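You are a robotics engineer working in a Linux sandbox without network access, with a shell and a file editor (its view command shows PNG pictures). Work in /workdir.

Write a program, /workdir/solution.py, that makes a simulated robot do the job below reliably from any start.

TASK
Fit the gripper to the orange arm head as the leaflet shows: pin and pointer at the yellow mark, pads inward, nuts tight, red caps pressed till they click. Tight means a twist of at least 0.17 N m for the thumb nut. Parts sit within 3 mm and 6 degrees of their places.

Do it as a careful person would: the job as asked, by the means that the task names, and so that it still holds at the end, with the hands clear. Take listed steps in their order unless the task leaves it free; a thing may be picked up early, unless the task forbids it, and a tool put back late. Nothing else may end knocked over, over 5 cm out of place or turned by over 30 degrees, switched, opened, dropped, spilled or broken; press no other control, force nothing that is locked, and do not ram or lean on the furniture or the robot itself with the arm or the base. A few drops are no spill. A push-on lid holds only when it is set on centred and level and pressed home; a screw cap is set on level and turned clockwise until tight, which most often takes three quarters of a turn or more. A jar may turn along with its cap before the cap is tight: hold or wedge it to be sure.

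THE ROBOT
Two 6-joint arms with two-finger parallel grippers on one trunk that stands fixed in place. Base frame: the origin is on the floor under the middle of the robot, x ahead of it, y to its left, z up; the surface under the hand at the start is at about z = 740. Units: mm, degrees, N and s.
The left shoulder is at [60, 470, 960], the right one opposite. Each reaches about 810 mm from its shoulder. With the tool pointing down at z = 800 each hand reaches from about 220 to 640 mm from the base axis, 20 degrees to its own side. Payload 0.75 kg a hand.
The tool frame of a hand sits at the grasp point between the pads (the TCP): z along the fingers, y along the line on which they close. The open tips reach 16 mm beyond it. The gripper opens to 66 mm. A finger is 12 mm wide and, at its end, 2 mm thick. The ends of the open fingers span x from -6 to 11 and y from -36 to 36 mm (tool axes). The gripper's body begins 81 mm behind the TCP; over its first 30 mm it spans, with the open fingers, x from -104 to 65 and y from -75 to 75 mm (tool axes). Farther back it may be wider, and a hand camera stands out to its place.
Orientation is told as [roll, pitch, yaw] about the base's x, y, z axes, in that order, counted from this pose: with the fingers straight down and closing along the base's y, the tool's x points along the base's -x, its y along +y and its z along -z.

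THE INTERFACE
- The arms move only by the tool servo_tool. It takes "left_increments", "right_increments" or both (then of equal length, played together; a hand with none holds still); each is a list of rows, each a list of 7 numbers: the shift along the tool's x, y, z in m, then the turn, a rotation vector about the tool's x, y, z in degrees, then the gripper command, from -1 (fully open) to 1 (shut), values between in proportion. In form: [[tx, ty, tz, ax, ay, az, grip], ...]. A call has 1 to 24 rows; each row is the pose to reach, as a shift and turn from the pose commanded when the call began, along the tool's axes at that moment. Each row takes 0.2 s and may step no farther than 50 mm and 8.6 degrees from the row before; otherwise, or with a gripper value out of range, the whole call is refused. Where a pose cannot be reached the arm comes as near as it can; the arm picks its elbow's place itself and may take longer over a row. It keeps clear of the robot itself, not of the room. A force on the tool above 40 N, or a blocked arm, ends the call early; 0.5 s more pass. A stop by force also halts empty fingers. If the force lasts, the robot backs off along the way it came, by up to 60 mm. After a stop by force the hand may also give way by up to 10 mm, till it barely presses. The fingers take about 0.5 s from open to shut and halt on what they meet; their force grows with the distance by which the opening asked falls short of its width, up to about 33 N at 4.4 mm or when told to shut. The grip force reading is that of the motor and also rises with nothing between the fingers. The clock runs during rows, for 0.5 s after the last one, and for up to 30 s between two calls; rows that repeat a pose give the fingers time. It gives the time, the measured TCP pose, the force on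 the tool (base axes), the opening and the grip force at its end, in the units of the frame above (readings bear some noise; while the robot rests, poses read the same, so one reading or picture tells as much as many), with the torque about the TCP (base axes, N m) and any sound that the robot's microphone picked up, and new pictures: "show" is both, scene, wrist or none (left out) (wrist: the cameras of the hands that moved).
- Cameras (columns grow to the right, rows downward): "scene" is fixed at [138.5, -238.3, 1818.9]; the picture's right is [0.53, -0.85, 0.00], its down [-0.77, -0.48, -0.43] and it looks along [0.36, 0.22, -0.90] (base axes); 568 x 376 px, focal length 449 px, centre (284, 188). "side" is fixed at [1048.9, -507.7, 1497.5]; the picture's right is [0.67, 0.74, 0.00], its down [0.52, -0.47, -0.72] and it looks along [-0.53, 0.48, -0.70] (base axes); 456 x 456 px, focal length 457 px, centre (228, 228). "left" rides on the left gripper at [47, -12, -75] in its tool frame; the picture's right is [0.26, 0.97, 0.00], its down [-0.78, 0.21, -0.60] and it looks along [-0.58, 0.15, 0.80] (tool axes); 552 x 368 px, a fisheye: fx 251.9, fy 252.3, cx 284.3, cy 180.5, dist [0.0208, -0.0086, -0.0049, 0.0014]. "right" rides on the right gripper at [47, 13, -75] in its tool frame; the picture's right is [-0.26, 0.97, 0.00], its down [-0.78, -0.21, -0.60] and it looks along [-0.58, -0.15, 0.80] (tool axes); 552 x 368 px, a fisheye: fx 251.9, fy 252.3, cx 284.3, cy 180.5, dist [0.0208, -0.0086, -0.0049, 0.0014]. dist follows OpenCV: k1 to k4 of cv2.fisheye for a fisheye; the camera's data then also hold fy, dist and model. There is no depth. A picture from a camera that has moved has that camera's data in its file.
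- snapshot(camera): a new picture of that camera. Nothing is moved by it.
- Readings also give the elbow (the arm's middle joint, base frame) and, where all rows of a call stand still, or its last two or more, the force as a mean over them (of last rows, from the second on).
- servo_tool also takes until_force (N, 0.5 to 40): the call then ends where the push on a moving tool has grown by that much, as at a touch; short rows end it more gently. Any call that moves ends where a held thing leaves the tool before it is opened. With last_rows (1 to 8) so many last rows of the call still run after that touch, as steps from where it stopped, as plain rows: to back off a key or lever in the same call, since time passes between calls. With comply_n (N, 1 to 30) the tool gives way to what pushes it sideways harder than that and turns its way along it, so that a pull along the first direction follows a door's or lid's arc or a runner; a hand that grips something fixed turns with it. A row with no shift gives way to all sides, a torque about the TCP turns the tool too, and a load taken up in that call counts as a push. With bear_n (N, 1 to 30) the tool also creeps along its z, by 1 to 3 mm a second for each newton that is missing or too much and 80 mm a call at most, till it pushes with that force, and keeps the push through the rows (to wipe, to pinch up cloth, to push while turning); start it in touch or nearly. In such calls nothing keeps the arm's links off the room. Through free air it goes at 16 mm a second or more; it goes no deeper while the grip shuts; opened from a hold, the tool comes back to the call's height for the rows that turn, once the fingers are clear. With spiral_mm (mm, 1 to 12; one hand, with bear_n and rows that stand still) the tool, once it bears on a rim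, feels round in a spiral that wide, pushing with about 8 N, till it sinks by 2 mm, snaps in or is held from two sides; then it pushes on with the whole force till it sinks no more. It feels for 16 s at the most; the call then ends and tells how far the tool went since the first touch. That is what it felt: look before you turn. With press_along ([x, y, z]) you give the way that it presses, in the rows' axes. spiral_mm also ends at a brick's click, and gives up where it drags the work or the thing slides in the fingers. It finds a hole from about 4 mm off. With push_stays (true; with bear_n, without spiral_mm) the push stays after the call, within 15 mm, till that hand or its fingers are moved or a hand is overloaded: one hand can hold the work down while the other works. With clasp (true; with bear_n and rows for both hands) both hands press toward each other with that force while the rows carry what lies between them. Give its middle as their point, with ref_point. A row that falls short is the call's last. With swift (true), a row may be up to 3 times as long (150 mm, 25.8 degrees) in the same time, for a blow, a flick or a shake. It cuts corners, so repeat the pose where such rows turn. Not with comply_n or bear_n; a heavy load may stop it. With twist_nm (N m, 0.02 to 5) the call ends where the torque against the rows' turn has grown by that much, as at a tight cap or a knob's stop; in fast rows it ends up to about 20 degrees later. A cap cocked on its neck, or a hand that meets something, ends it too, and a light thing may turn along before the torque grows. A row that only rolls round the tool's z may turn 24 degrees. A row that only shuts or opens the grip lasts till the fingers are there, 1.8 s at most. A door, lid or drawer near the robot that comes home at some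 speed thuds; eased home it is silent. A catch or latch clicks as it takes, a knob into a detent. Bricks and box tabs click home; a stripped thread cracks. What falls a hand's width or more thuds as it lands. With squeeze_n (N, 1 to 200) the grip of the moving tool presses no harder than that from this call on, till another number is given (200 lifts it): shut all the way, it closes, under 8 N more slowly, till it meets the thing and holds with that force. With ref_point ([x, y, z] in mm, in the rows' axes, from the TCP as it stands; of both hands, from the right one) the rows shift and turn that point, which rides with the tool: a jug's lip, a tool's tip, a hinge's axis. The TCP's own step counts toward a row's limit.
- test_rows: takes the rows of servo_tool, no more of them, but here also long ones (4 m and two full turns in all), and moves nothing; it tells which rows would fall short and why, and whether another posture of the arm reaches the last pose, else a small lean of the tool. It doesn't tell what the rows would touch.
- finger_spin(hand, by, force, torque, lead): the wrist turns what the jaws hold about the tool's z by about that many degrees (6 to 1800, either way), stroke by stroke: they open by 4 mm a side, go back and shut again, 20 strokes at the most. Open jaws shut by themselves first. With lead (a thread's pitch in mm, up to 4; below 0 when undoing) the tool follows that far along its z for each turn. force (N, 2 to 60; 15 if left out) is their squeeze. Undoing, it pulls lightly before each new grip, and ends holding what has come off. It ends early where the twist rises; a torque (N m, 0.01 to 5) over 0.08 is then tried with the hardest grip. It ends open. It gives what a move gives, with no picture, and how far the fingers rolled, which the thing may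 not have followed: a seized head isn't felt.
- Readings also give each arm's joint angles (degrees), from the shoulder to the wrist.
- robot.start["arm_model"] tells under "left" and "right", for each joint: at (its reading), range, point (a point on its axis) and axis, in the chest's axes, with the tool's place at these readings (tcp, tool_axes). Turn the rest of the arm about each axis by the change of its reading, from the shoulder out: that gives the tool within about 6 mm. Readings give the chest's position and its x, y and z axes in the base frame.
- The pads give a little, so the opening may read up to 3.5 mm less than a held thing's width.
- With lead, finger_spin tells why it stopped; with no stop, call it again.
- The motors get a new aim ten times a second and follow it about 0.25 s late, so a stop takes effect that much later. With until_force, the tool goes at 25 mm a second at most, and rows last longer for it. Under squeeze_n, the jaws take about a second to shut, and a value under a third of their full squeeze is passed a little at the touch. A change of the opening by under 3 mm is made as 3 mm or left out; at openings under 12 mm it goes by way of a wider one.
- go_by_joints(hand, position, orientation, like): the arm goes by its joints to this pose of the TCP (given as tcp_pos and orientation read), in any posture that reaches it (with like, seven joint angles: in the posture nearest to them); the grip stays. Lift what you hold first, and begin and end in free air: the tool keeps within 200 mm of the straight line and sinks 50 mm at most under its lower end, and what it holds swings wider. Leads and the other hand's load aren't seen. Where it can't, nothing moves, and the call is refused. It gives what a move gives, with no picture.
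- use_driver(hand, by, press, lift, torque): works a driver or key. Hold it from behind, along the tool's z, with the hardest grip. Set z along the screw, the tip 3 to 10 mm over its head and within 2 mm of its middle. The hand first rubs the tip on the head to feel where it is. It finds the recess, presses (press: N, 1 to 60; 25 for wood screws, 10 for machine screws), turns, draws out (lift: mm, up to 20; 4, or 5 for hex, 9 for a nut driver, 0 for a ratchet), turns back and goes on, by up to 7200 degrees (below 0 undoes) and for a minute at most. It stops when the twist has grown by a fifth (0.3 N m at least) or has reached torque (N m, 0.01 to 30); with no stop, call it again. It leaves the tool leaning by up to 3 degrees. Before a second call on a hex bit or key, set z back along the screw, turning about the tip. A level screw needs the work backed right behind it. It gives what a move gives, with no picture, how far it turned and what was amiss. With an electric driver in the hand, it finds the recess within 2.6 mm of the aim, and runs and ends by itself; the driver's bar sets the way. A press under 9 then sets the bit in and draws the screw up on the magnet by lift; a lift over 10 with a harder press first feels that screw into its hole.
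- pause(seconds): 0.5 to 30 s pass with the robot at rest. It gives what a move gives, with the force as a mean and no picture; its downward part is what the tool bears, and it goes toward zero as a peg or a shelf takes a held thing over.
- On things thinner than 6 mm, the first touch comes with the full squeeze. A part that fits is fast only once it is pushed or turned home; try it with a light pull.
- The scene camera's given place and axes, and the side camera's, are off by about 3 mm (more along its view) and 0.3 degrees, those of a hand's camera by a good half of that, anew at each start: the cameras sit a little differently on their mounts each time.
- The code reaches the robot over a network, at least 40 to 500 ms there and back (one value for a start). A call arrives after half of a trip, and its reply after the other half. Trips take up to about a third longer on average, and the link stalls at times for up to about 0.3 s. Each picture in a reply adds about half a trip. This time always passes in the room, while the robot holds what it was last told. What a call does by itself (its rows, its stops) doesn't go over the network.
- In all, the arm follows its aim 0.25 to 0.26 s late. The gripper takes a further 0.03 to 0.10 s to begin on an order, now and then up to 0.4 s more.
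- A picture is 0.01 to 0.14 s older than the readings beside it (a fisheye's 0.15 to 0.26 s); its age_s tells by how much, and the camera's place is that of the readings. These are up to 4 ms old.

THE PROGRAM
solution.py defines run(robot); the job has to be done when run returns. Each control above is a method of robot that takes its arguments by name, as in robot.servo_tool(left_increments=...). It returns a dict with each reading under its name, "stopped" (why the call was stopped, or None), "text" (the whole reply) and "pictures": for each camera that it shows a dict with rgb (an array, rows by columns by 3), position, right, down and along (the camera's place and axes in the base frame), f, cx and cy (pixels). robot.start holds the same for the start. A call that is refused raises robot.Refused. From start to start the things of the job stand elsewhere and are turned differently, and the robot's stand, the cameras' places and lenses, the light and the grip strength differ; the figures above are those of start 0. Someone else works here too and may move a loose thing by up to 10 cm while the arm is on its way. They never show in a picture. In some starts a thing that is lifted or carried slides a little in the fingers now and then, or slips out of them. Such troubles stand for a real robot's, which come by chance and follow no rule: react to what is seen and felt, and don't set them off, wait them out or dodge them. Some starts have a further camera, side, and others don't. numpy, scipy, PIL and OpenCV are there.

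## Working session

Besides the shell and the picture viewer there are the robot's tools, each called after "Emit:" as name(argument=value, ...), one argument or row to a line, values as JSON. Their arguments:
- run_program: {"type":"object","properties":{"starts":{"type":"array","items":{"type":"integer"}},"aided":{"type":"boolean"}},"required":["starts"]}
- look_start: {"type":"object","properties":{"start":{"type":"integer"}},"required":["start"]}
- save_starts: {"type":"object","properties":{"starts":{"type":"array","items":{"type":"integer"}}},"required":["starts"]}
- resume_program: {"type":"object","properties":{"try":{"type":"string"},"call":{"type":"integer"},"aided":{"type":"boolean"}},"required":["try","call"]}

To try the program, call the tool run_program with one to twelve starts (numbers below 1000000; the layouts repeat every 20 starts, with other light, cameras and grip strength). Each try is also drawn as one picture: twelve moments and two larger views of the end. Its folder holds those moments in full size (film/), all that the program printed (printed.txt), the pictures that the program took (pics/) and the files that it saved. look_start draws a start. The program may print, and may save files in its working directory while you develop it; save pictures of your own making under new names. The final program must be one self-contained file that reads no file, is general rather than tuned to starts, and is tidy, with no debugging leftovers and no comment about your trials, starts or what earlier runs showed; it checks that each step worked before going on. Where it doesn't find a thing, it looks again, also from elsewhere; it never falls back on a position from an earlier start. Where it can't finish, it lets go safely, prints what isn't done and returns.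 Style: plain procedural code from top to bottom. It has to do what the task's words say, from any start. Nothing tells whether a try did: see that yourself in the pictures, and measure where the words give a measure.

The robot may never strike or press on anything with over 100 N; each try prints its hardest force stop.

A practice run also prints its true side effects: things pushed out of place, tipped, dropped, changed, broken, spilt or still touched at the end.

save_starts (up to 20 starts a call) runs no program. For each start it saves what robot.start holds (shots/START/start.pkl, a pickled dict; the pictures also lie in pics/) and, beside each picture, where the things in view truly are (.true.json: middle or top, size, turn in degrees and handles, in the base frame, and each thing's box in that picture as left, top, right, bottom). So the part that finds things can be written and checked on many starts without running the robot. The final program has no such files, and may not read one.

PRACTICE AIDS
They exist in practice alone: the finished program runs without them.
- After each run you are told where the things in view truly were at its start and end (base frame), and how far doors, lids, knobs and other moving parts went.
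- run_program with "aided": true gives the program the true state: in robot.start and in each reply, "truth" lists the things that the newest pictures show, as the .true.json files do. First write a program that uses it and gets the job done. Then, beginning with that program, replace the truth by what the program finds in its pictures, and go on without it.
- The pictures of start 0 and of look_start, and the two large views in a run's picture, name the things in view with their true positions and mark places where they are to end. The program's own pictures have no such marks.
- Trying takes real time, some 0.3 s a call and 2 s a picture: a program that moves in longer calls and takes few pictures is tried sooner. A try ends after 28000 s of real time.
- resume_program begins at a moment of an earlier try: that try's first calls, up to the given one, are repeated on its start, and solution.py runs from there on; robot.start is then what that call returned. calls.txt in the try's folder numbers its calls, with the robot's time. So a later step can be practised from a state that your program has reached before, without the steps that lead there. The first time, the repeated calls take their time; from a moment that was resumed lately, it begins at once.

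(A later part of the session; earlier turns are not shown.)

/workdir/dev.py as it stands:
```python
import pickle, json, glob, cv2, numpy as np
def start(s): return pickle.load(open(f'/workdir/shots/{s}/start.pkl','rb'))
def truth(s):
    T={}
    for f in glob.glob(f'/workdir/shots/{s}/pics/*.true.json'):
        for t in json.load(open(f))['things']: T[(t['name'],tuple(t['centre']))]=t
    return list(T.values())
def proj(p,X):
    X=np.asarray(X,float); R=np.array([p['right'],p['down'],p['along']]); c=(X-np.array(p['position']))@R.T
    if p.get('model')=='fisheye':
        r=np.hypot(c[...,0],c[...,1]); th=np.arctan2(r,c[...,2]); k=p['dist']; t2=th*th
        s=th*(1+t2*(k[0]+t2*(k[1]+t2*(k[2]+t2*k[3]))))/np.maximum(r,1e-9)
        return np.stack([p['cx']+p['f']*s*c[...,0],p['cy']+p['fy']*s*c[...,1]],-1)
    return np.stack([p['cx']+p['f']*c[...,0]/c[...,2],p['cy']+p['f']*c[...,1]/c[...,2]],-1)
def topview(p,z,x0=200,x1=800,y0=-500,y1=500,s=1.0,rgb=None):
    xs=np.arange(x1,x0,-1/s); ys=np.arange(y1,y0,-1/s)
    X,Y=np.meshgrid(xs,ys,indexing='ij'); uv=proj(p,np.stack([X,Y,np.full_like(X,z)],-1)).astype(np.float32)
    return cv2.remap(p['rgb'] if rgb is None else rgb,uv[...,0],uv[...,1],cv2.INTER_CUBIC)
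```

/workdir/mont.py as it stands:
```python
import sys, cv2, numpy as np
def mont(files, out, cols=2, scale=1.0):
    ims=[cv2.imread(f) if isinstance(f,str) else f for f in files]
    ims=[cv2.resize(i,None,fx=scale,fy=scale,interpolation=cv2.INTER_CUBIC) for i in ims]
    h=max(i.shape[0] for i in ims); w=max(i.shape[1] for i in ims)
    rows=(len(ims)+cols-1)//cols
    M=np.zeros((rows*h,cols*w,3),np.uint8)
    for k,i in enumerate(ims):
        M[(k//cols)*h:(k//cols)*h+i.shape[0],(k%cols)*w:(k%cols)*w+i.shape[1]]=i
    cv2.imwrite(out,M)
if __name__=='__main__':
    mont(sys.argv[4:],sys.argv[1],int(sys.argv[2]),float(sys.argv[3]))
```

```bash
cd /workdir; cat runs/003_start5/printed.txt | cut -c1-260; ls runs/003_start5 runs/003_start5/pics | head -30; head -20 runs/003_start5/calls.txt | cut -c1-300
```

```text
right hand would fall short: row 1 (row 1: the arm is stretched; short by 268.0 mm and 0.0 degrees; no clear posture reaches the last pose from here)
 right t 2.5 cmd [ 604.2 -169.8  961.5] err [-3.8 -0.7 -3.8] rot [-0.9  1.9  0.3] F [-5.6, -5.6, -0.6] T [-0.04, 0.11, 0.0] w 66.0 0.0 q [38.8, 39.4, 0.0, 59.1, -36.9, 60.7, 64.5]
dict_keys(['stopped', 'text', 'taken', 'truth', 'pictures'])
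taken
 right t 4.1 cmd [754.9 -52.7 962. ] err [-110.5  -82.8   -4.5] rot [-0.5  1.3  0.3] F [-2.8, -3.0, 0.4] T [0.04, -0.1, -0.06] w 66.0 0.0 q [38.8, 62.9, 0.0, 14.6, -32.6, 77.4, 52.2]
 right t 6.2 cmd [ 730.9 -149.7  962. ] err [-109.4  -84.3  -14.9] rot [-1.1  2.1  0.3] F [7.5, 5.3, 0.4] T [-0.05, 0.1, -0.02] w 66.0 0.0 q [31.7, 35.5, 0.0, 68.1, -36.5, 52.8, 61.3]
 right t 8.0 cmd [ 706.9 -246.7  962. ] err [-109.3  -84.   -10.5] rot [-0.3  1.8 -0.2] F [5.8, 3.0, -1.1] T [0.04, 0.04, -0.09] w 66.0 0.1 q [22.7, 22.3, 0.0, 89.4, -37.3, 40.8, 59.4]
 right t 9.8 cmd [ 682.9 -343.7  962. ] err [-107.8  -84.2   -7.6] rot [-0.2  1.6  0. ] F [5.5, 1.7, -1.5] T [-0.02, 0.05, -0.07] w 66.0 0.1 q [10.9, 13.4, 0.0, 102.7, -33.2, 30.7, 48.4]
 right t 12.6 cmd [709.1 -41.4 897.4] err [-113.6  -86.7   -5.4] rot [-0.7  1.1  0. ] F [-6.9, -5.8, 0.3] T [0.0, -0.06, 0.0] w 66.0 0.0 q [42.6, 48.4, 0.0, 55.4, -40.6, 58.6, 72.5]
 right t 14.4 cmd [ 685.1 -138.4  897.4] err [-112.4  -84.4  -12.6] rot [-1.2  1.7  0.4] F [5.5, 4.1, -2.0] T [-0.08, 0.05, 0.0] w 66.0 0.0 q [36.0, 33.4, 0.0, 84.7, -46.7, 44.4, 78.4]
 right t 16.3 cmd [ 661.1 -235.4  897.4] err [-110.3  -83.3   -7.5] rot [-0.8  1.6  0.2] F [4.4, 3.0, -1.1] T [-0.05, 0.03, -0.01] w 66.0 0.1 q [26.8, 21.6, 0.0, 104.2, -52.6, 33.2, 80.0]
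 right t 18.1 cmd [ 637.1 -332.4  897.4] err [-109.1  -83.1   -3.8] rot [-0.1  1.4 -0. ] F [3.9, 1.4, -1.9] T [0.01, 0.02, -0.1] w 66.0 0.1 q [14.3, 12.8, 0.0, 117.6, -56.2, 22.1, 76.1]
 right t 20.9 cmd [666.2 -30.7 861.7] err [-113.3  -89.1   -2.8] rot [-0.7  0.9  0. ] F [-4.9, -5.9, 0.2] T [0.08, -0.03, 0.02] w 66.0 0.1 q [46.4, 45.4, 0.0, 68.0, -45.7, 54.0, 83.7]
 right t 22.7 cmd [ 642.2 -127.7  861.7] err [-113.   -85.6  -10.5] rot [-1.3  1.5  0.4] F [5.8, 4.5, -2.1] T [-0.02, 0.02, 0.0] w 66.0 0.1 q [40.3, 32.2, 0.0, 94.6, -54.4, 41.6, 91.9]
 right t 24.5 cmd [ 618.2 -224.7  836.7] err [-111.5  -85.8   -6.1] rot [-0.9  1.3  0.4] F [3.9, 2.9, -2.9] T [-0.09, -0.02, -0.03] w 66.0 0.1 q [31.1, 24.4, 0.0, 114.8, -72.3, 29.6, 106.1]
 right t 26.3 cmd [ 594.2 -321.7  836.7] err [-110.1  -83.4   -2.3] rot [-0.5  1.2  0.5] F [3.1, 1.2, -2.4] T [-0.07, -0.02, -0.03] w 66.0 0.0 q [18.1, 16.2, 0.0, 128.8, -93.2, 20.6, 117.9]
 right t 30.4 cmd [ 340. -200. 1000.] err [-106.5  -86.4    2.2] rot [-0.8  0.1 -0.1] F [2.5, 2.2, 0.6] T [0.06, -0.02, -0.02] w 66.0 0.1 q [47.0, -18.5, 0.0, 120.3, -0.5, 78.9, 47.2]
time: 30.4
left_tcp_pos: [341.2, 242.0, 1042.3]
left_orientation: [0.5, 0.9, -0.2]
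left_ft_force: [0.2, 0.1, -0.2]
left_torque: [0.02, 0.02, 0.0]
left_grip_width: 66.0
left_grip_force: 0.0
left_joint angles: [38.9, 1.2, 0.0, 92.0, 0.2, 87.8, 38.7]
left_elbow: [110.9, 429.1, 1259.0]
right_tcp_pos: [233.5, -286.4, 1002.2]
right_orientation: [-0.8, 0.1, -0.1]
right_ft_force: [2.5, 2.2, 0.6]
right_torque: [0.06, -0.02, -0.02]
right_grip_width: 66.0
right_grip_force: 0.1
right_joint angles: [47.0, -18.5, 0.0, 120.3, -0.5, 78.9, 47.2]
right_elbow: [34.1, -498.0, 1263.1]
right joints allow a turn about the tool's z of: [120.0, -220.0]
chest position: [0.1, -0.0, 959.9]
chest axes: [[1.0, 0.0, 0.0], [0.0, 1.0, 0.0], [0.0, 0.0, 1.0]]
 left t 32.5 cmd [440.  75. 930.] err [-1.4  3.5 -5.3] rot [ 0.8  1.  -0.2] F [-6.3, 6.4, -0.5] T [-0.02, -0.01, -0.07] w 66.0 0.0 q [45.9, 43.4, 0.0, 49.0, 0.2, 88.9, 45.6]
 left t 34.3 cmd [440.  75. 900.] err [ -1.6   2.1 -13.9] rot [ 1.7  1.7 -0.4] F [4.3, -6.1, -1.9] T [0.04, 0.11, -0.03] w 66.0 0.0 q [51.6, 35.6, 0.0, 72.5, -17.1, 62.6, 57.5]
 left t 36.4 cmd [440.  75. 900.] err [-2.6 -0.5 -2.6] rot [ 0.6 -3.  -0.4] F [-6.0, 4.4, -0.2] T [0.02, -0.02, -0.05] w 66.0 0.1 q [42.4, 61.9, 0.0, 20.5, 11.7, 110.4, 44.9]
 left t 39.2 cmd [440.  75. 900.] err [ -4.6  -0.3 -15.3] rot [ 1.7 -1.7 -0. ] F [7.9, -7.4, 0.3] T [0.07, -0.02, 0.06] w 66.0 0.1 q [40.5, 49.4, 0.0, 47.4, 16.5, 90.0, -20.5]
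 left t 41.0 cmd [440.  75. 900.] err [-6.5  2.1 -8.3] rot [  5.1 -16.8  17. ] F [-3.4, 3.5, -1.2] T [0.01, -0.03, -0.04] w 66.0 0.0 q [38.7, 66.0, 0.0, 16.2, 23.5, 114.2, -26.6]
 left t 44.9 cmd [480. 360. 900.] err [-94.8  -3.4  13.8] rot [  3.8 -16.9  16.9] F [3.3, -2.2, 0.4] T [0.04, 0.07, -0.03] w 66.0 0.0 q [26.5, -2.4, 0.0, 124.2, -17.1, 47.8, 53.9]
 left t 46.7 cmd [480. 360. 790.] err [-64.9   8.6  22.9] rot [  3.7 -17.4  17. ] F [-2.1, 0.1, 1.2] T [0.04, 0.07, -0.04] w 66.0 0.0 q [22.4, 14.5, 0.0, 126.2, -25.7, 28.6, 61.1]
 left t 48.9 cmd [315. 367. 900.] err [-79.5 -48.1 -33.6] rot [  4.  -17.8  17.5] F [2.7, -2.1, -1.0] T [-0.05, -0.01, -0.13] w 66.0 0.0 q [55.9, -12.1, 0.0, 146.4, -25.6, 44.6, 91.6]
 left t 50.8 cmd [315. 367. 795.] err [-51.  -39.1 -26.4] rot [  3.7 -17.8  17.1] F [-1.4, 0.2, 1.2] T [0.04, 0.01, -0.02] w 66.0 0.1 q [48.3, 11.8, 0.0, 148.8, -54.4, 20.9, 117.0]
 left t 53.2 cmd [500. 300. 900.] err [-82.4   8.5  19.3] rot [  4.  -17.2  17.4] F [-5.0, 2.3, 0.0] T [0.0, -0.04, 0.03] w 66.0 0.1 q [31.4, 5.8, 0.0, 112.6, -17.7, 52.3, 58.6]
 left t 55.4 cmd [680. 235. 850.] err [-64.5  67.5  72.9] rot [  4.2 -16.6  17.4] F [-5.3, 2.1, 0.6] T [0.01, 0.07, 0.04] w 66.0 0.0 q [23.7, 26.2, 0.0, 91.8, -47.6, 28.4, 55.2]
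 left t 57.5 cmd [660. 245. 820.] err [-51.   65.8  74.5] rot [  3.6 -17.3  17.5] F [1.1, -1.1, 1.7] T [0.06, 0.09, 0.0] w 66.0 0.0 q [24.2, 30.3, 0.0, 110.0, -138.5, 37.4, 146.2]
 left t 59.6 cmd [680. 235. 850.] err [-72.5  70.5  41.9] rot [-10.3 -31.7  39.6] F [1.4, -1.4, -2.6] T [0.01, 0.0, 0.09] w 66.0 0.1 q [18.8, 25.6, 0.0, 102.8, -78.4, 6.2, 61.7]
 left t 62.9 cmd [ 500.  300. 1000.] err [-117.   -63.6  -72.4] rot [-10.4 -33.3  39.7] F [2.3, -2.1, -1.2] T [0.0, -0.07, -0.1] w 66.0 0.0 q [48.6, 1.7, 0.0, 121.7, -41.4, 41.7, 117.4]
 right t 64.9 cmd [ 413. -146.  900.] err [-115.   -89.2    2.2] rot [-0.7  0.8  0.4] F [-3.4, -2.8, 0.7] T [-0.01, 0.09, -0.06] w 66.0 0.1 q [44.6, 4.0, 0.0, 116.8, 0.1, 60.3, 44.1]
 right t 66.5 cmd [ 413. -146.  825.] err [-109.8  -83.4    6.5] rot [-0.   0.1  0.4] F [0.9, 0.3, 2.0] T [0.0, 0.05, -0.04] w 66.0 0.0 q [44.6, 13.1, 0.0, 120.7, 0.2, 46.3, 44.0]
 right t 69.3 cmd [ 413. -146.  825.] err [-109.9  -85.6    4.6] rot [-0.4 -0.  -0.3] F [-0.2, -0.1, 0.1] T [0.06, -0.03, -0.07] w 66.0 0.1 q [44.6, 13.2, 0.0, 121.0, -0.4, 46.1, -14.9]
 right t 72.1 cmd [ 413. -146.  825.] err [-110.6  -85.5    4.2] rot [-0.2  0.3  0.6] F [-0.5, 1.2, 1.1] T [-0.06, 0.01, -0.02] w 66.0 0.1 q [44.5, 13.2, 0.0, 121.1, 0.0, 46.1, -76.1]
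 right t 75.8 cmd [ 380. -234.  825.] err [-110.5  -85.5    2.9] rot [-0.7  0.8  1.1] F [3.6, 3.1, -1.7] T [-0.02, 0.04, 0.06] w 66.0 0.2 q [35.8, 1.9, 0.0, 138.3, -0.2, 40.9, 4.8]
 right t 77.2 cmd [ 380. -234.  790.] err [-108.   -84.4    7.8] rot [-0.1  0.   1. ] F [0.4, 1.0, 1.8] T [-0.02, 0.06, 0.03] w 66.0 0.0 q [35.6, 7.5, 0.0, 139.7, -0.1, 32.9, 4.7]
 right t 79.2 cmd [ 480. -149.  825.] err [-111.8  -90.8    2.6] rot [-0.8  0.7  0.5] F [-3.1, -2.8, 0.5] T [-0.01, -0.06, 0.1] w 66.0 0.1 q [36.9, 20.1, 0.0, 110.1, -0.2, 50.8, 6.5]
 right t 80.6 cmd [ 480. -149.  785.] err [-107.7  -86.6    7.1] rot [-0.3  0.2  0.5] F [1.1, -0.2, 1.4] T [-0.03, 0.05, 0.07] w 66.0 0.0 q [37.0, 25.2, 0.0, 110.4, -0.2, 44.8, 6.6]
 right t 82.7 cmd [ 342. -161.  825.] err [-108.1  -87.6    2. ] rot [-0.9  0.5  0.5] F [3.2, 3.0, -1.9] T [-0.01, 0.02, 0.08] w 66.0 0.1 q [52.0, 5.5, 0.0, 133.4, -0.2, 42.2, 21.6]
 right t 84.1 cmd [ 342. -161.  785.] err [-108.   -86.3    7.6] rot [-0.2 -0.   0.4] F [1.9, -0.4, 2.5] T [-0.01, 0.02, 0.0] w 66.0 0.0 q [52.1, 11.4, 0.0, 135.1, -0.2, 33.8, 21.7]
 right t 86.5 cmd [ 342. -161. 1000.] err [-109.5  -89.9   -2.5] rot [-1.2  0.8  0.5] F [0.4, -1.6, -2.2] T [0.06, -0.06, 0.05] w 66.0 0.1 q [51.9, -12.7, 0.0, 116.0, -0.1, 78.3, 51.4]
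runs/003_start5:
calls.txt
film
film.png
log.pkl
pics
printed.txt
solution.py

runs/003_start5/pics:
000_left.json
000_left.png
000_right.json
000_right.png
000_scene.json
000_scene.png
000_side.json
000_side.png
003_right.json
003_right.png
005_right.json
005_right.png
008_right.json
008_right.png
010_right.json
010_right.png
012_right.json
012_right.png
015_right.json
015_right.png
1 0.2 s test_rows
2 2.5 s servo_tool
3 2.7 s snapshot
4 4.1 s servo_tool
5 4.3 s snapshot
6 6.2 s servo_tool
7 6.4 s snapshot
8 8.0 s servo_tool
9 8.2 s snapshot
10 9.8 s servo_tool
11 10.0 s snapshot
12 12.6 s servo_tool
13 12.8 s snapshot
14 14.4 s servo_tool
15 14.7 s snapshot
16 16.3 s servo_tool
17 16.5 s snapshot
18 18.1 s servo_tool
19 18.3 s snapshot
20 20.9 s servo_tool
```

View /workdir/runs/003_start5/film.png

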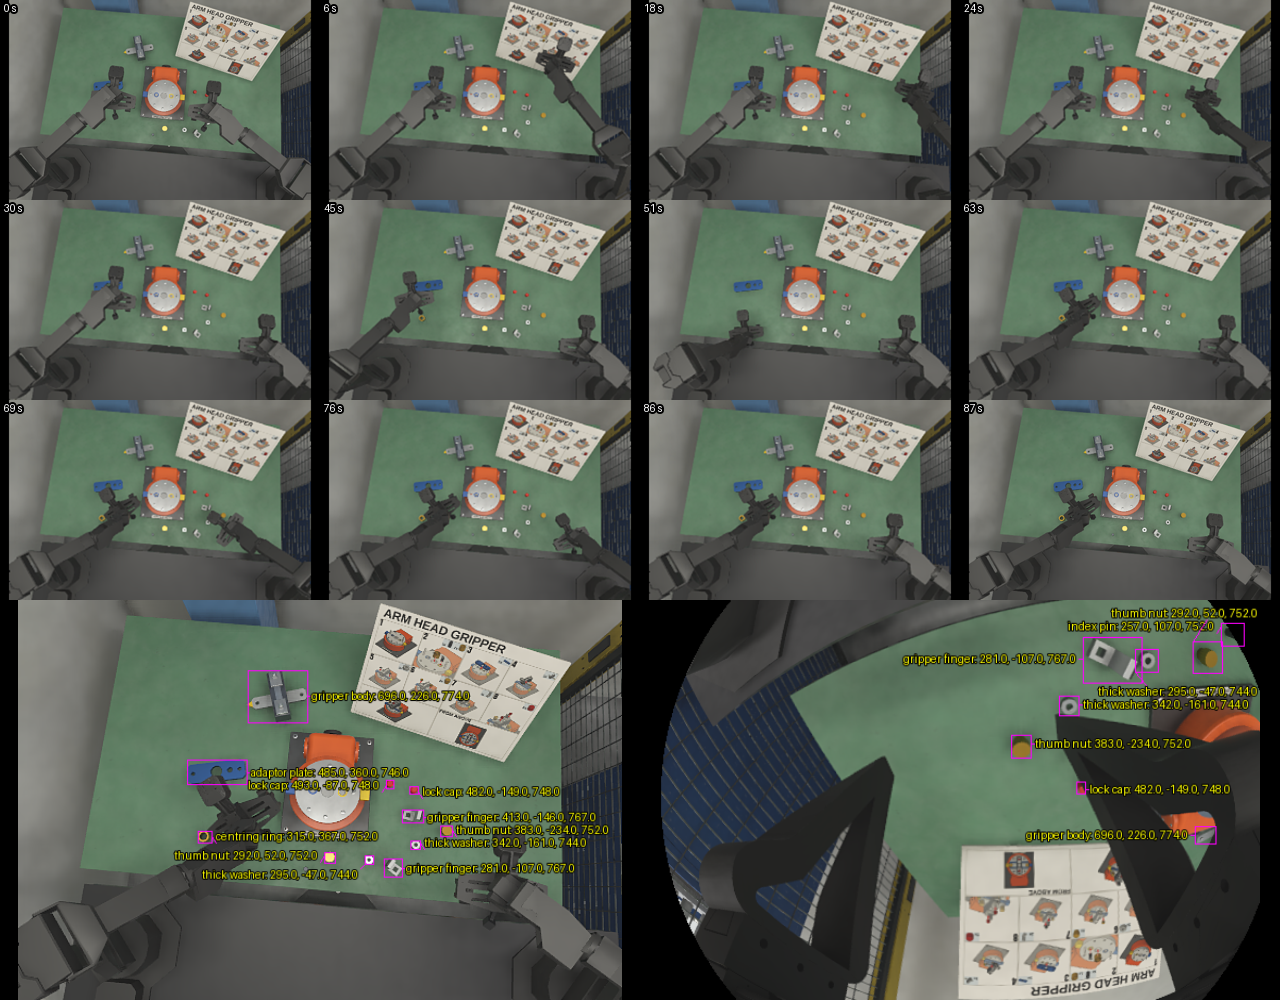

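```bash
cd /workdir; python3 -c "
import pickle,cv2
from mont import mont
L=pickle.load(open('runs/003_start5/log.pkl','rb'))
print(len(L))
mont([l['pic']['rgb'][::-1,::-1,::-1] for l in L[:12]],'view/a.png',3,1.15)
mont([l['pic']['rgb'][...,::-1] for l in L[13:27]],'view/b.png',3,1.15)
"
```

```text
38
```

View /workdir/view/a.png

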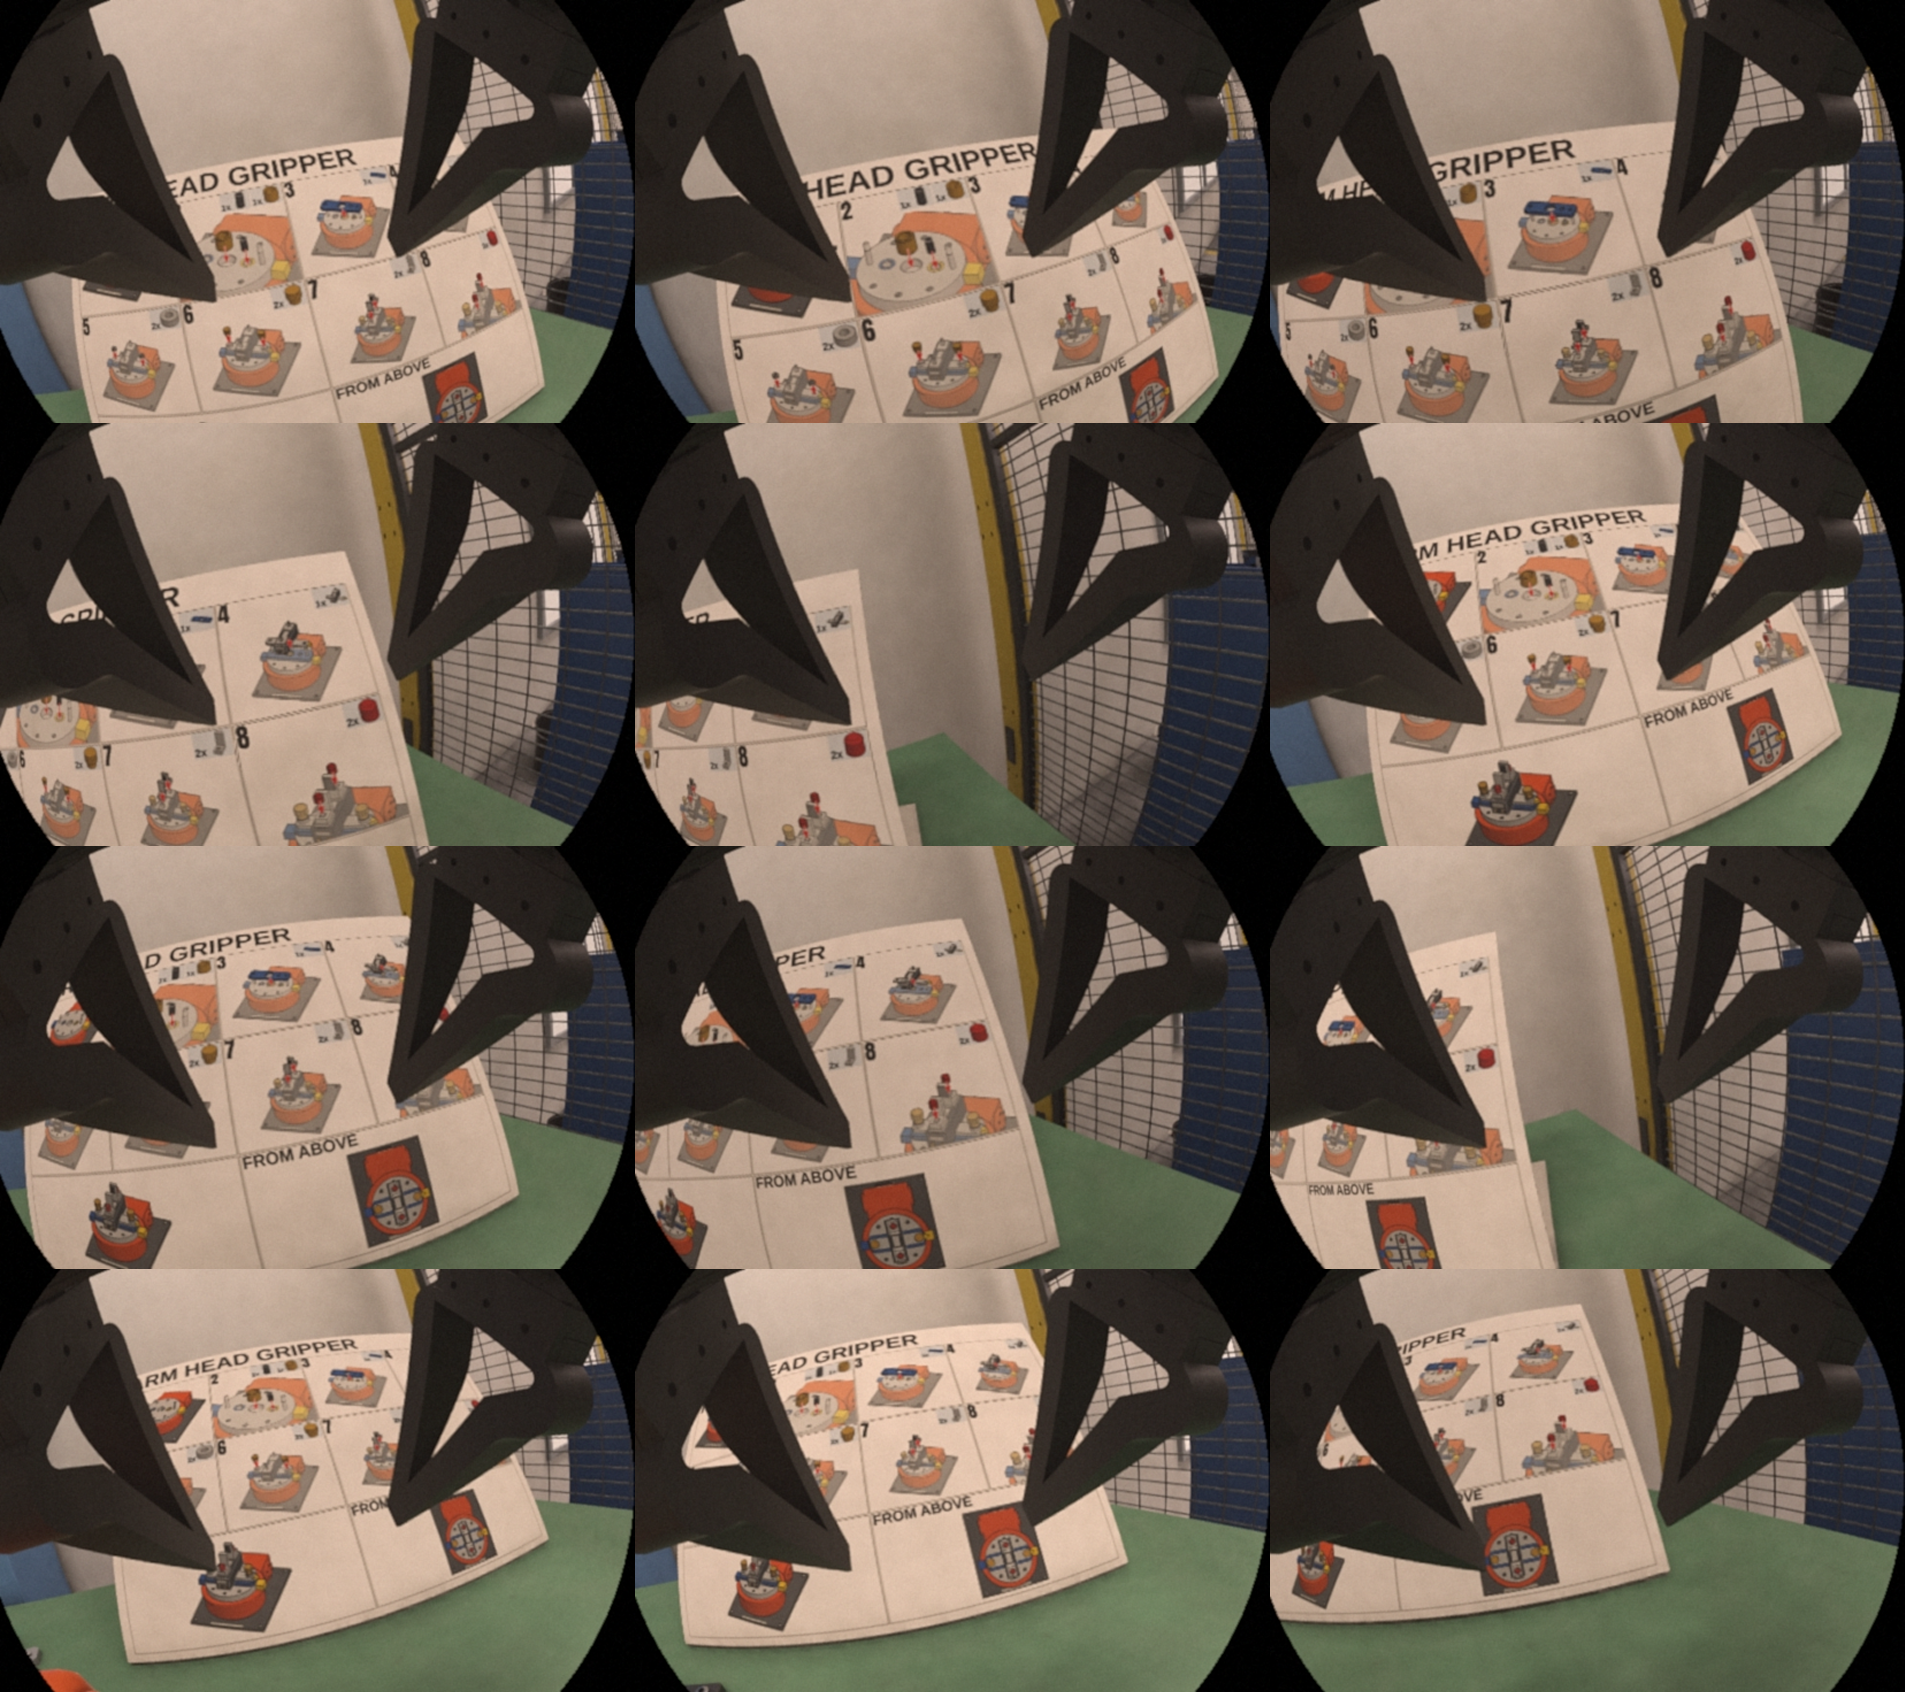

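View /workdir/view/b.png

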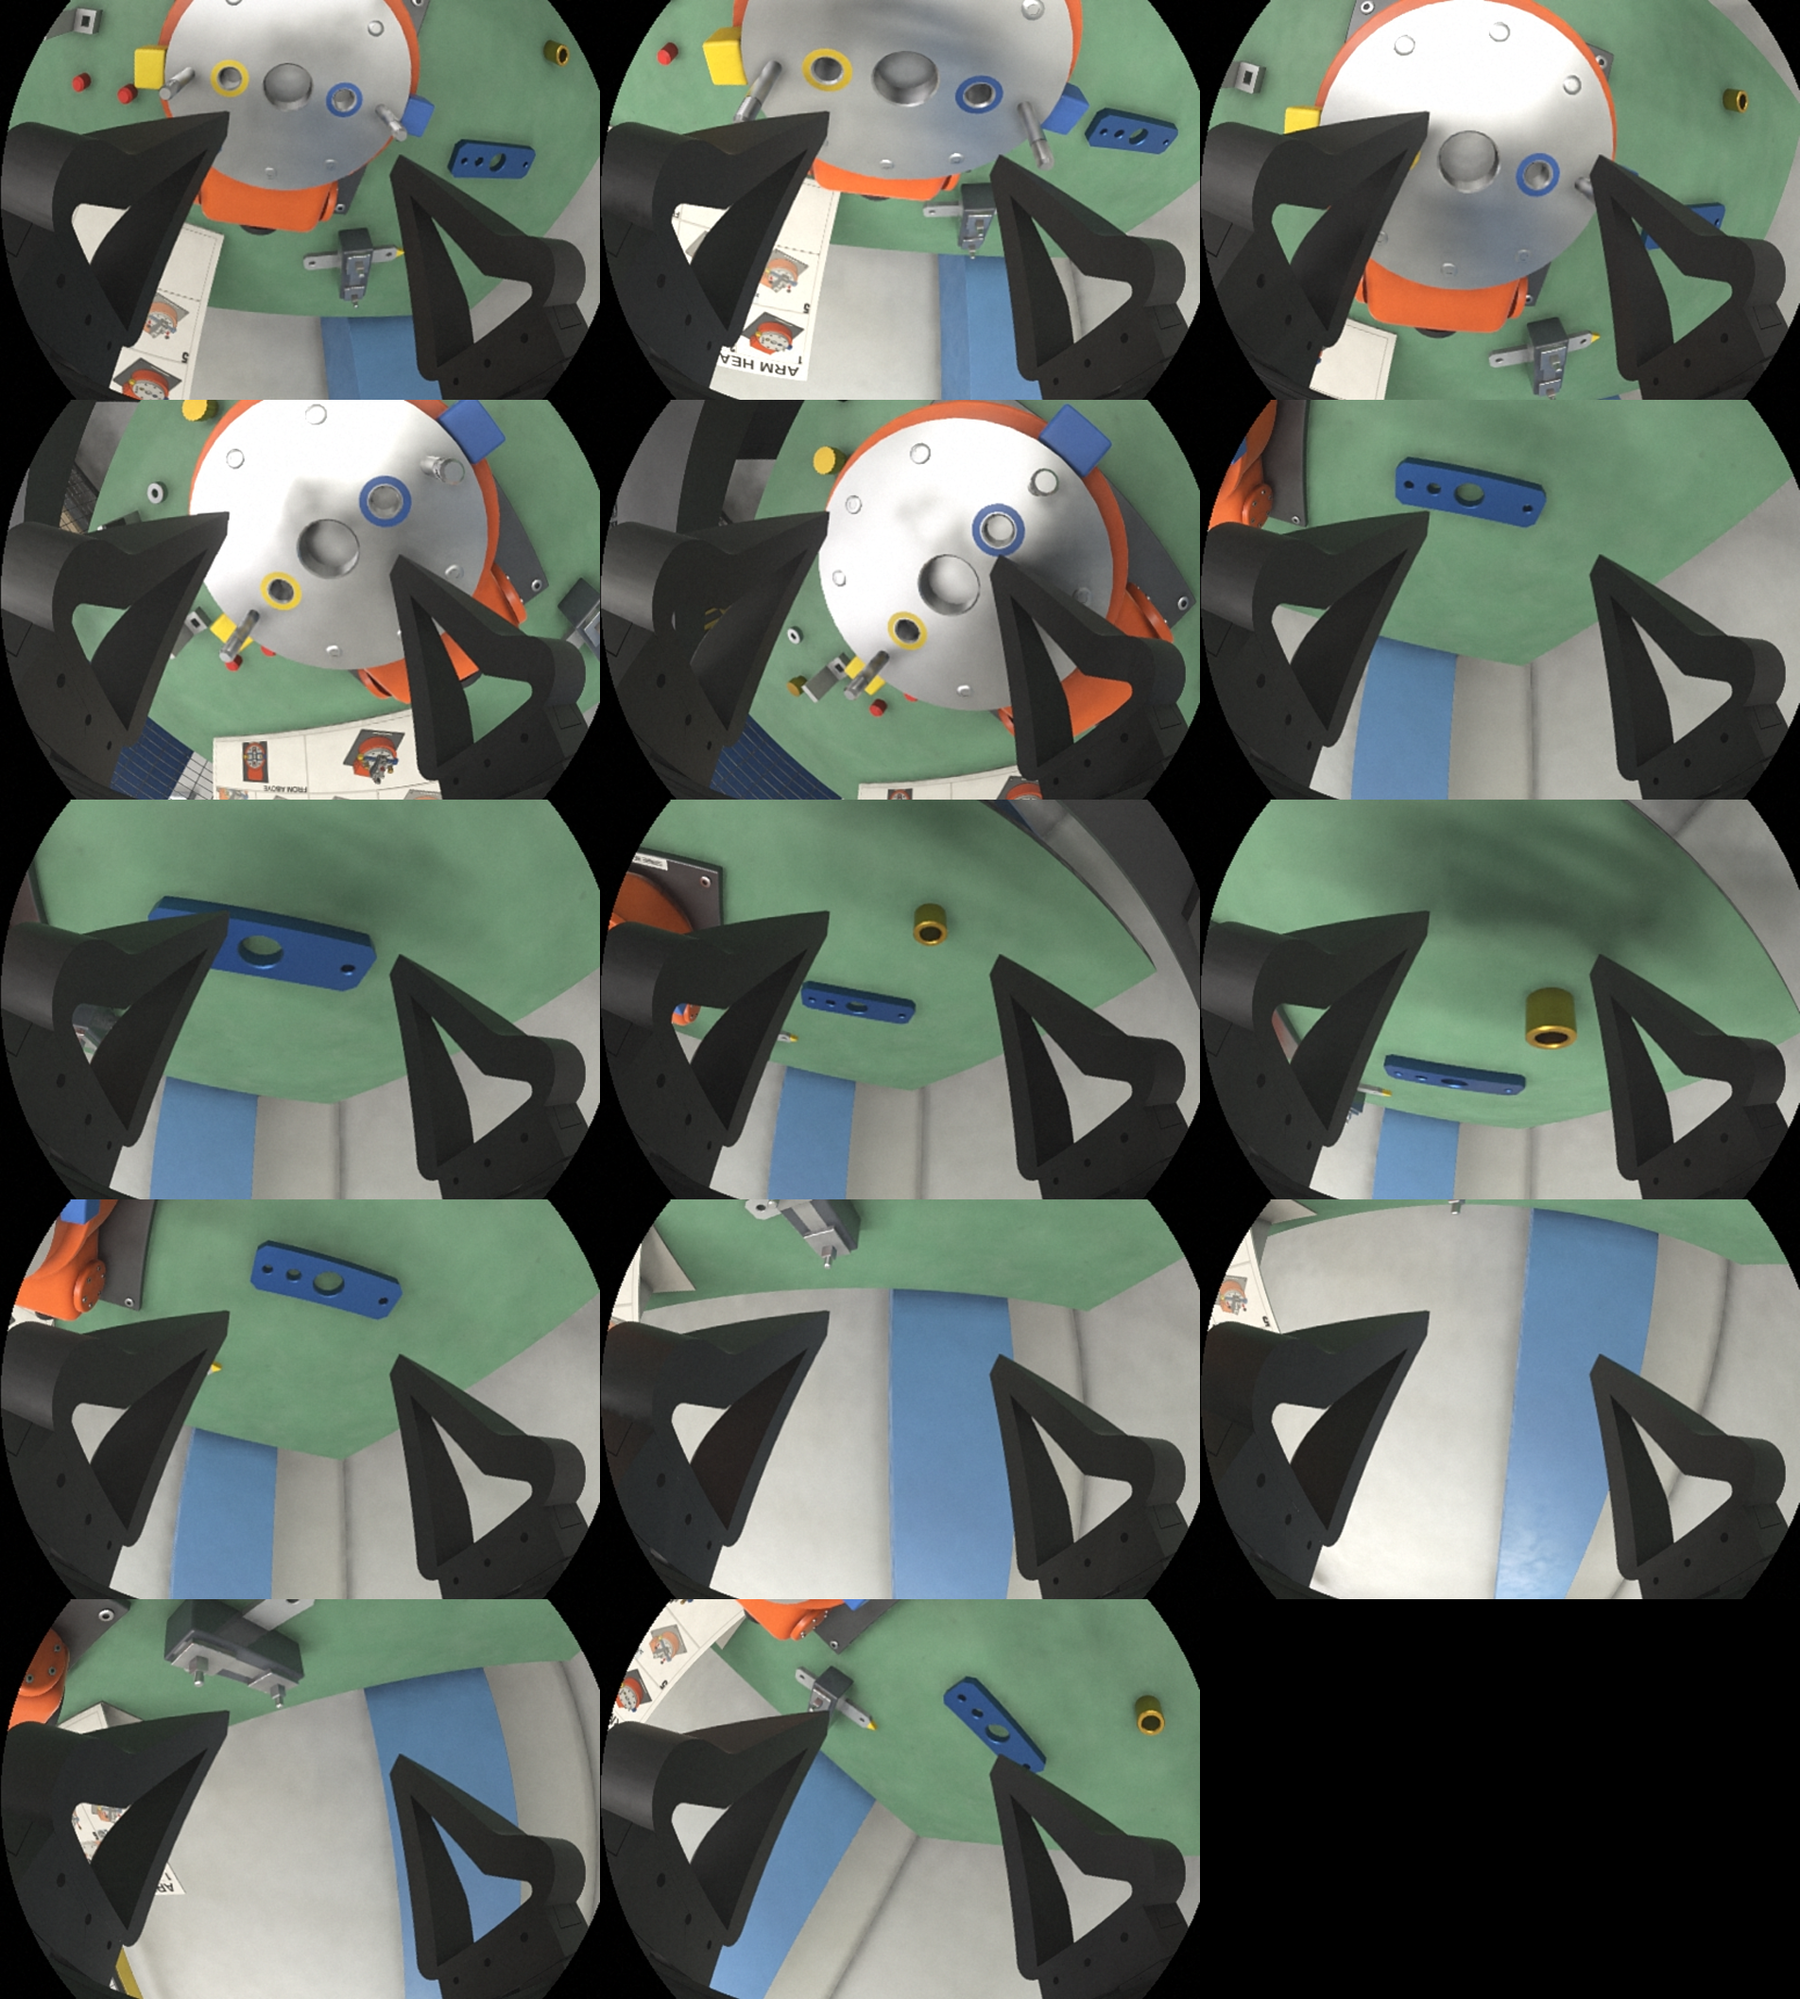

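```bash
cd /workdir; cat > exp/lib0.py <<'E'
import numpy as np, pickle, cv2, time
from scipy.spatial.transform import Rotation as Rot
R0=np.diag([-1.,1.,-1.])
def rot(rpy): return Rot.from_euler('xyz',rpy,degrees=True).as_matrix()@R0
def rpy(R): return Rot.from_matrix(R@R0).as_euler('xyz',degrees=True)
def rv(v): return Rot.from_rotvec(np.radians(v)).as_matrix()
def rvec(R): return np.degrees(Rot.from_matrix(R).as_rotvec())
def Rz(a): return rv([0,0,a])
def Ry(a): return rv([0,a,0])
SH={'left':np.array([60,470,960.]),'right':np.array([60,-470,960.])}
SG={'left':-1,'right':1}
L1=np.hypot(60,300); L2=300.; L3=199.7; OFF=np.degrees(np.arctan2(60,300))
def fk(h,q,full=False):
    s=SG[h]; R1=Rz(s*q[0]); R2=R1@Ry(q[1]); E=SH[h]+R2@[60,0,300]; R3=R2@Ry(q[2]); W=E+R3[:,2]*L2
    R4=R3@Rz(s*q[3]); R5=R4@Ry(q[4]); R6=R5@Rz(s*q[5]); p=W+R6[:,2]*L3
    if full:
        ax=np.array([[0,0,s],R1[:,1],R1[:,1],s*R3[:,2],R4[:,1],s*R5[:,2]]); pt=np.array([SH[h],SH[h],E,W,W,W])
        return p,R6,ax,pt
    return p,R6
def ik(h,p,R):
    s=SG[h]; d=p-R[:,2]*L3-SH[h]; az=np.degrees(np.arctan2(d[1],d[0])); r=np.hypot(d[0],d[1]); D=np.linalg.norm(d)
    c=(D*D-L1*L1-L2*L2)/(2*L1*L2)
    if c>1: return None
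    b=np.arccos(c); q2=np.degrees(np.arctan2(r,d[2])-np.arctan2(L2*np.sin(b),L1+L2*np.cos(b)))-OFF; q4=np.degrees(b)+OFF
    M=(Rz(az)@Ry(q2+q4)).T@R
    q5=np.degrees(np.arctan2(M[1,2],M[0,2])); q6=np.degrees(np.arccos(np.clip(M[2,2],-1,1))); q7=np.degrees(np.arctan2(M[2,1],-M[2,0]))
    return np.array([s*az,q2,q4,s*q5,q6,s*q7])
def lean(yaw,th): return Rz(yaw)@Ry(-th)@R0
S={}
LOG=[];MOV=[]
def init(robot):
    S['robot']=robot; S['r']=robot.start
    for h in ('left','right'):
        S[h]=dict(p=np.array(robot.start[h+'_tcp_pos'])+[0,0,0],R=rot([0,0,0]),g=-1.0)
def meas(h): return np.array(S['r'][h+'_tcp_pos']),rot(S['r'][h+'_orientation'])
def call(name,**k):
    r=getattr(S['robot'],name)(**k)
    if 'left_tcp_pos' in r: S['r']=r
    return r
def rd(): return {k:v for k,v in S['r'].items() if k not in('pictures','arm_model')}
def gj(h,p,R):
    r=call('go_by_joints',hand=h,position=[float(x) for x in p],orientation=[float(x) for x in rpy(R)]); S[h]['p']=np.array(p,float); S[h]['R']=R
    MOV.append(dict(h=h,p=S[h]['p'],R=R,read=rd(),kind='gj'))
def go(h,p=None,R=None,g=None,step=40,astep=8,hold=0,**k):
    a=S[h]; p=a['p'] if p is None else np.array(p,float); R=a['R'] if R is None else R; g=a['g'] if g is None else g
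    if ik(h,p,R) is None: print('UNREACHABLE',h,p); return None
    q0=ik(h,a['p'],a['R']); q1=ik(h,p,R)
    d=p-a['p']; w=rvec(a['R'].T@R)
    n=max(1,int(np.ceil(max(np.linalg.norm(d)/step,np.linalg.norm(w)/astep))))
    P=[(a['p']+d*i/n,a['R']@rv(w*i/n)) for i in range(1,n+1)]
    if any(ik(h,*x) is None for x in P) or abs(q1[5]-q0[5])>150:
        n=int(1.6*max(n,np.abs(q1-q0).max()/6))+1; P=[fk(h,q0+(q1-q0)*i/n) for i in range(1,n+1)]
    P+=[P[-1]]*hold
    while P:
        C,P=P[:24],P[24:]
        rows=[[*(a['R'].T@(q-a['p'])/1000),*rvec(a['R'].T@Q),g] for q,Q in C]
        r=call('servo_tool',**{h+'_increments':[[float(x) for x in w] for w in rows]},**k)
        a['p'],a['R']=C[-1]; a['g']=g
        MOV.append(dict(h=h,p=a['p'],R=a['R'],read=rd(),kind='go'))
        if r['stopped']:
            print('STOP',r['stopped']); a['p'],a['R']=meas(h); break
    return r
def rep(h,tag=''):
    p,R=meas(h); a=S[h]; r=S['r']
    print(tag,h,'t',r['time'],'cmd',a['p'].round(1),'err',(p-a['p']).round(1),'rot',rvec(R@a['R'].T).round(1),'F',r[h+'_ft_force'],'T',r[h+'_torque'],'w',r[h+'_grip_width'],r[h+'_grip_force'],'q',r[h+'_joint angles'])
def snap(c,tag=''):
    r=S['robot'].snapshot(camera=c)
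    p=r['pictures'][c]
    LOG.append(dict(tag=tag,cam=c,pic=p,read=rd(),truth=r.get('truth')))
    return r
def dump(): pickle.dump(LOG,open('log.pkl','wb')); pickle.dump(MOV,open('mov.pkl','wb'))
E
cat > exp/e2.py <<'E'
def view(h,p,yaw,th,tag,up=60):
    R=lean(yaw,th); p=np.array(p,float)
    if ik(h,p,R) is None or ik(h,p+[0,0,up],R) is None or abs(ik(h,p,R)[5])>170: print('skip',tag,p,yaw,th); return
    go(h,S[h]['p']+[0,0,S.get('up'+h,0)]); go(h,p+[0,0,up],R); go(h,p,R,hold=1); S['up'+h]=up; rep(h,tag); snap(h,tag)
def run(robot):
    init(robot)
    gj('left',[340,300,1000],rot([0,0,0])); rep('left'); gj('right',[340,-300,1000],rot([0,0,0])); rep('right')
    h='right'
    for yaw,th,z in ((0,0,830),(60,0,830),(120,0,830),(170,0,830),(-60,0,830),(-110,0,830),(0,30,830),(80,30,830)):
        view(h,[413,-146,z],yaw,th,'finger',20)
    for yaw,th,z in ((30,0,790),(30,0,770),(30,30,770),(-30,35,765)): view(h,[383,-234,z],yaw,th,'nut')
    for yaw,th,z in ((10,0,790),(10,0,770),(10,30,770)): view(h,[482,-149,z],yaw,th,'cap')
    for yaw,th,z in ((30,0,790),(30,0,770),(30,30,775)): view(h,[342,-161,z],yaw,th,'washer')
    go(h,S[h]['p']+[0,0,150]); S['up'+h]=0
    for p,yaw,th in (([450,10,920],45,15),([450,10,905],45,35),([430,40,915],90,35),([450,10,910],0,30)): view(h,p,yaw,th,'head',20)
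    go(h,[340,-300,1000],rot([0,0,0]))
    h='left'
    for p,yaw,th in (([450,75,960],0,0),([450,75,930],-45,0),([450,75,920],-90,10),([450,75,920],-135,0),([450,75,920],45,0),([450,75,905],-45,35),([450,75,905],0,40),([450,135,905],0,40),([450,135,905],-90,35),([400,75,905],0,30)): view(h,p,yaw,th,'head',20)
    for p,yaw,th in (([485,360,800],0,0),([485,360,790],-78,0),([485,360,790],102,0),([485,360,785],0,30),([440,360,840],0,0),([315,367,790],0,0),([315,367,775],0,30),([257,107,790],-50,0),([257,107,770],-50,25)): view(h,p,yaw,th,'l',120)
    for p,yaw,th in (([696,226,850],-20,30),([696,226,850],17,35),([680,226,830],-20,40),([680,240,830],-50,40),([660,240,880],-20,15),([670,260,830],-73,40),([650,226,790],17,35)): view(h,p,yaw,th,'body',60)
    go(h,S[h]['p']+[0,0,60]); go(h,[440,120,930],lean(-45,20))
    rng=np.random.default_rng(0); q0=ik(h,S[h]['p'],S[h]['R']); q=q0.copy()
    for i in range(60):
        q=q0+0.8*(q-q0)+rng.normal(size=6)*rng.choice([0.2,0.5,1.2]); go(h,*fk(h,q))
        if i%4==0: snap(h,'rand')
    for i in range(3):
        call('pause',seconds=1); rep(h,'pause')
    dump()
E
cat exp/lib0.py exp/e2.py > solution.py
python3 -c "
exec(open('exp/lib0.py').read())
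from dev import *
d=start(0)
for h in SH:
    q=np.array(d['arm_model'][h]['at'])[[0,1,3,4,5,6]]; p,R=fk(h,q); print(p,d[h+'_tcp_pos'],rpy(R),d[h+'_orientation'],ik(h,p,R)-q)
"
```

```text
[ 328.43132357  132.35887871 1054.72469831] [328.3, 132.9, 1055.0] [ 0.96278396  0.78153944 -0.11422494] [1.0, 0.7, -0.1] [-7.10542736e-15  5.32907052e-15 -1.42108547e-14 -7.51135265e-16
  1.42108547e-14 -1.42108547e-14]
[ 327.18648006 -131.27078511 1010.50309956] [326.9, -131.6, 1010.6] [-0.93085376  0.9494608   0.3216267 ] [-0.9, 0.9, 0.3] [ 0.00000000e+00 -7.10542736e-15  0.00000000e+00 -1.11022302e-16
  4.26325641e-14  7.10542736e-15]
```

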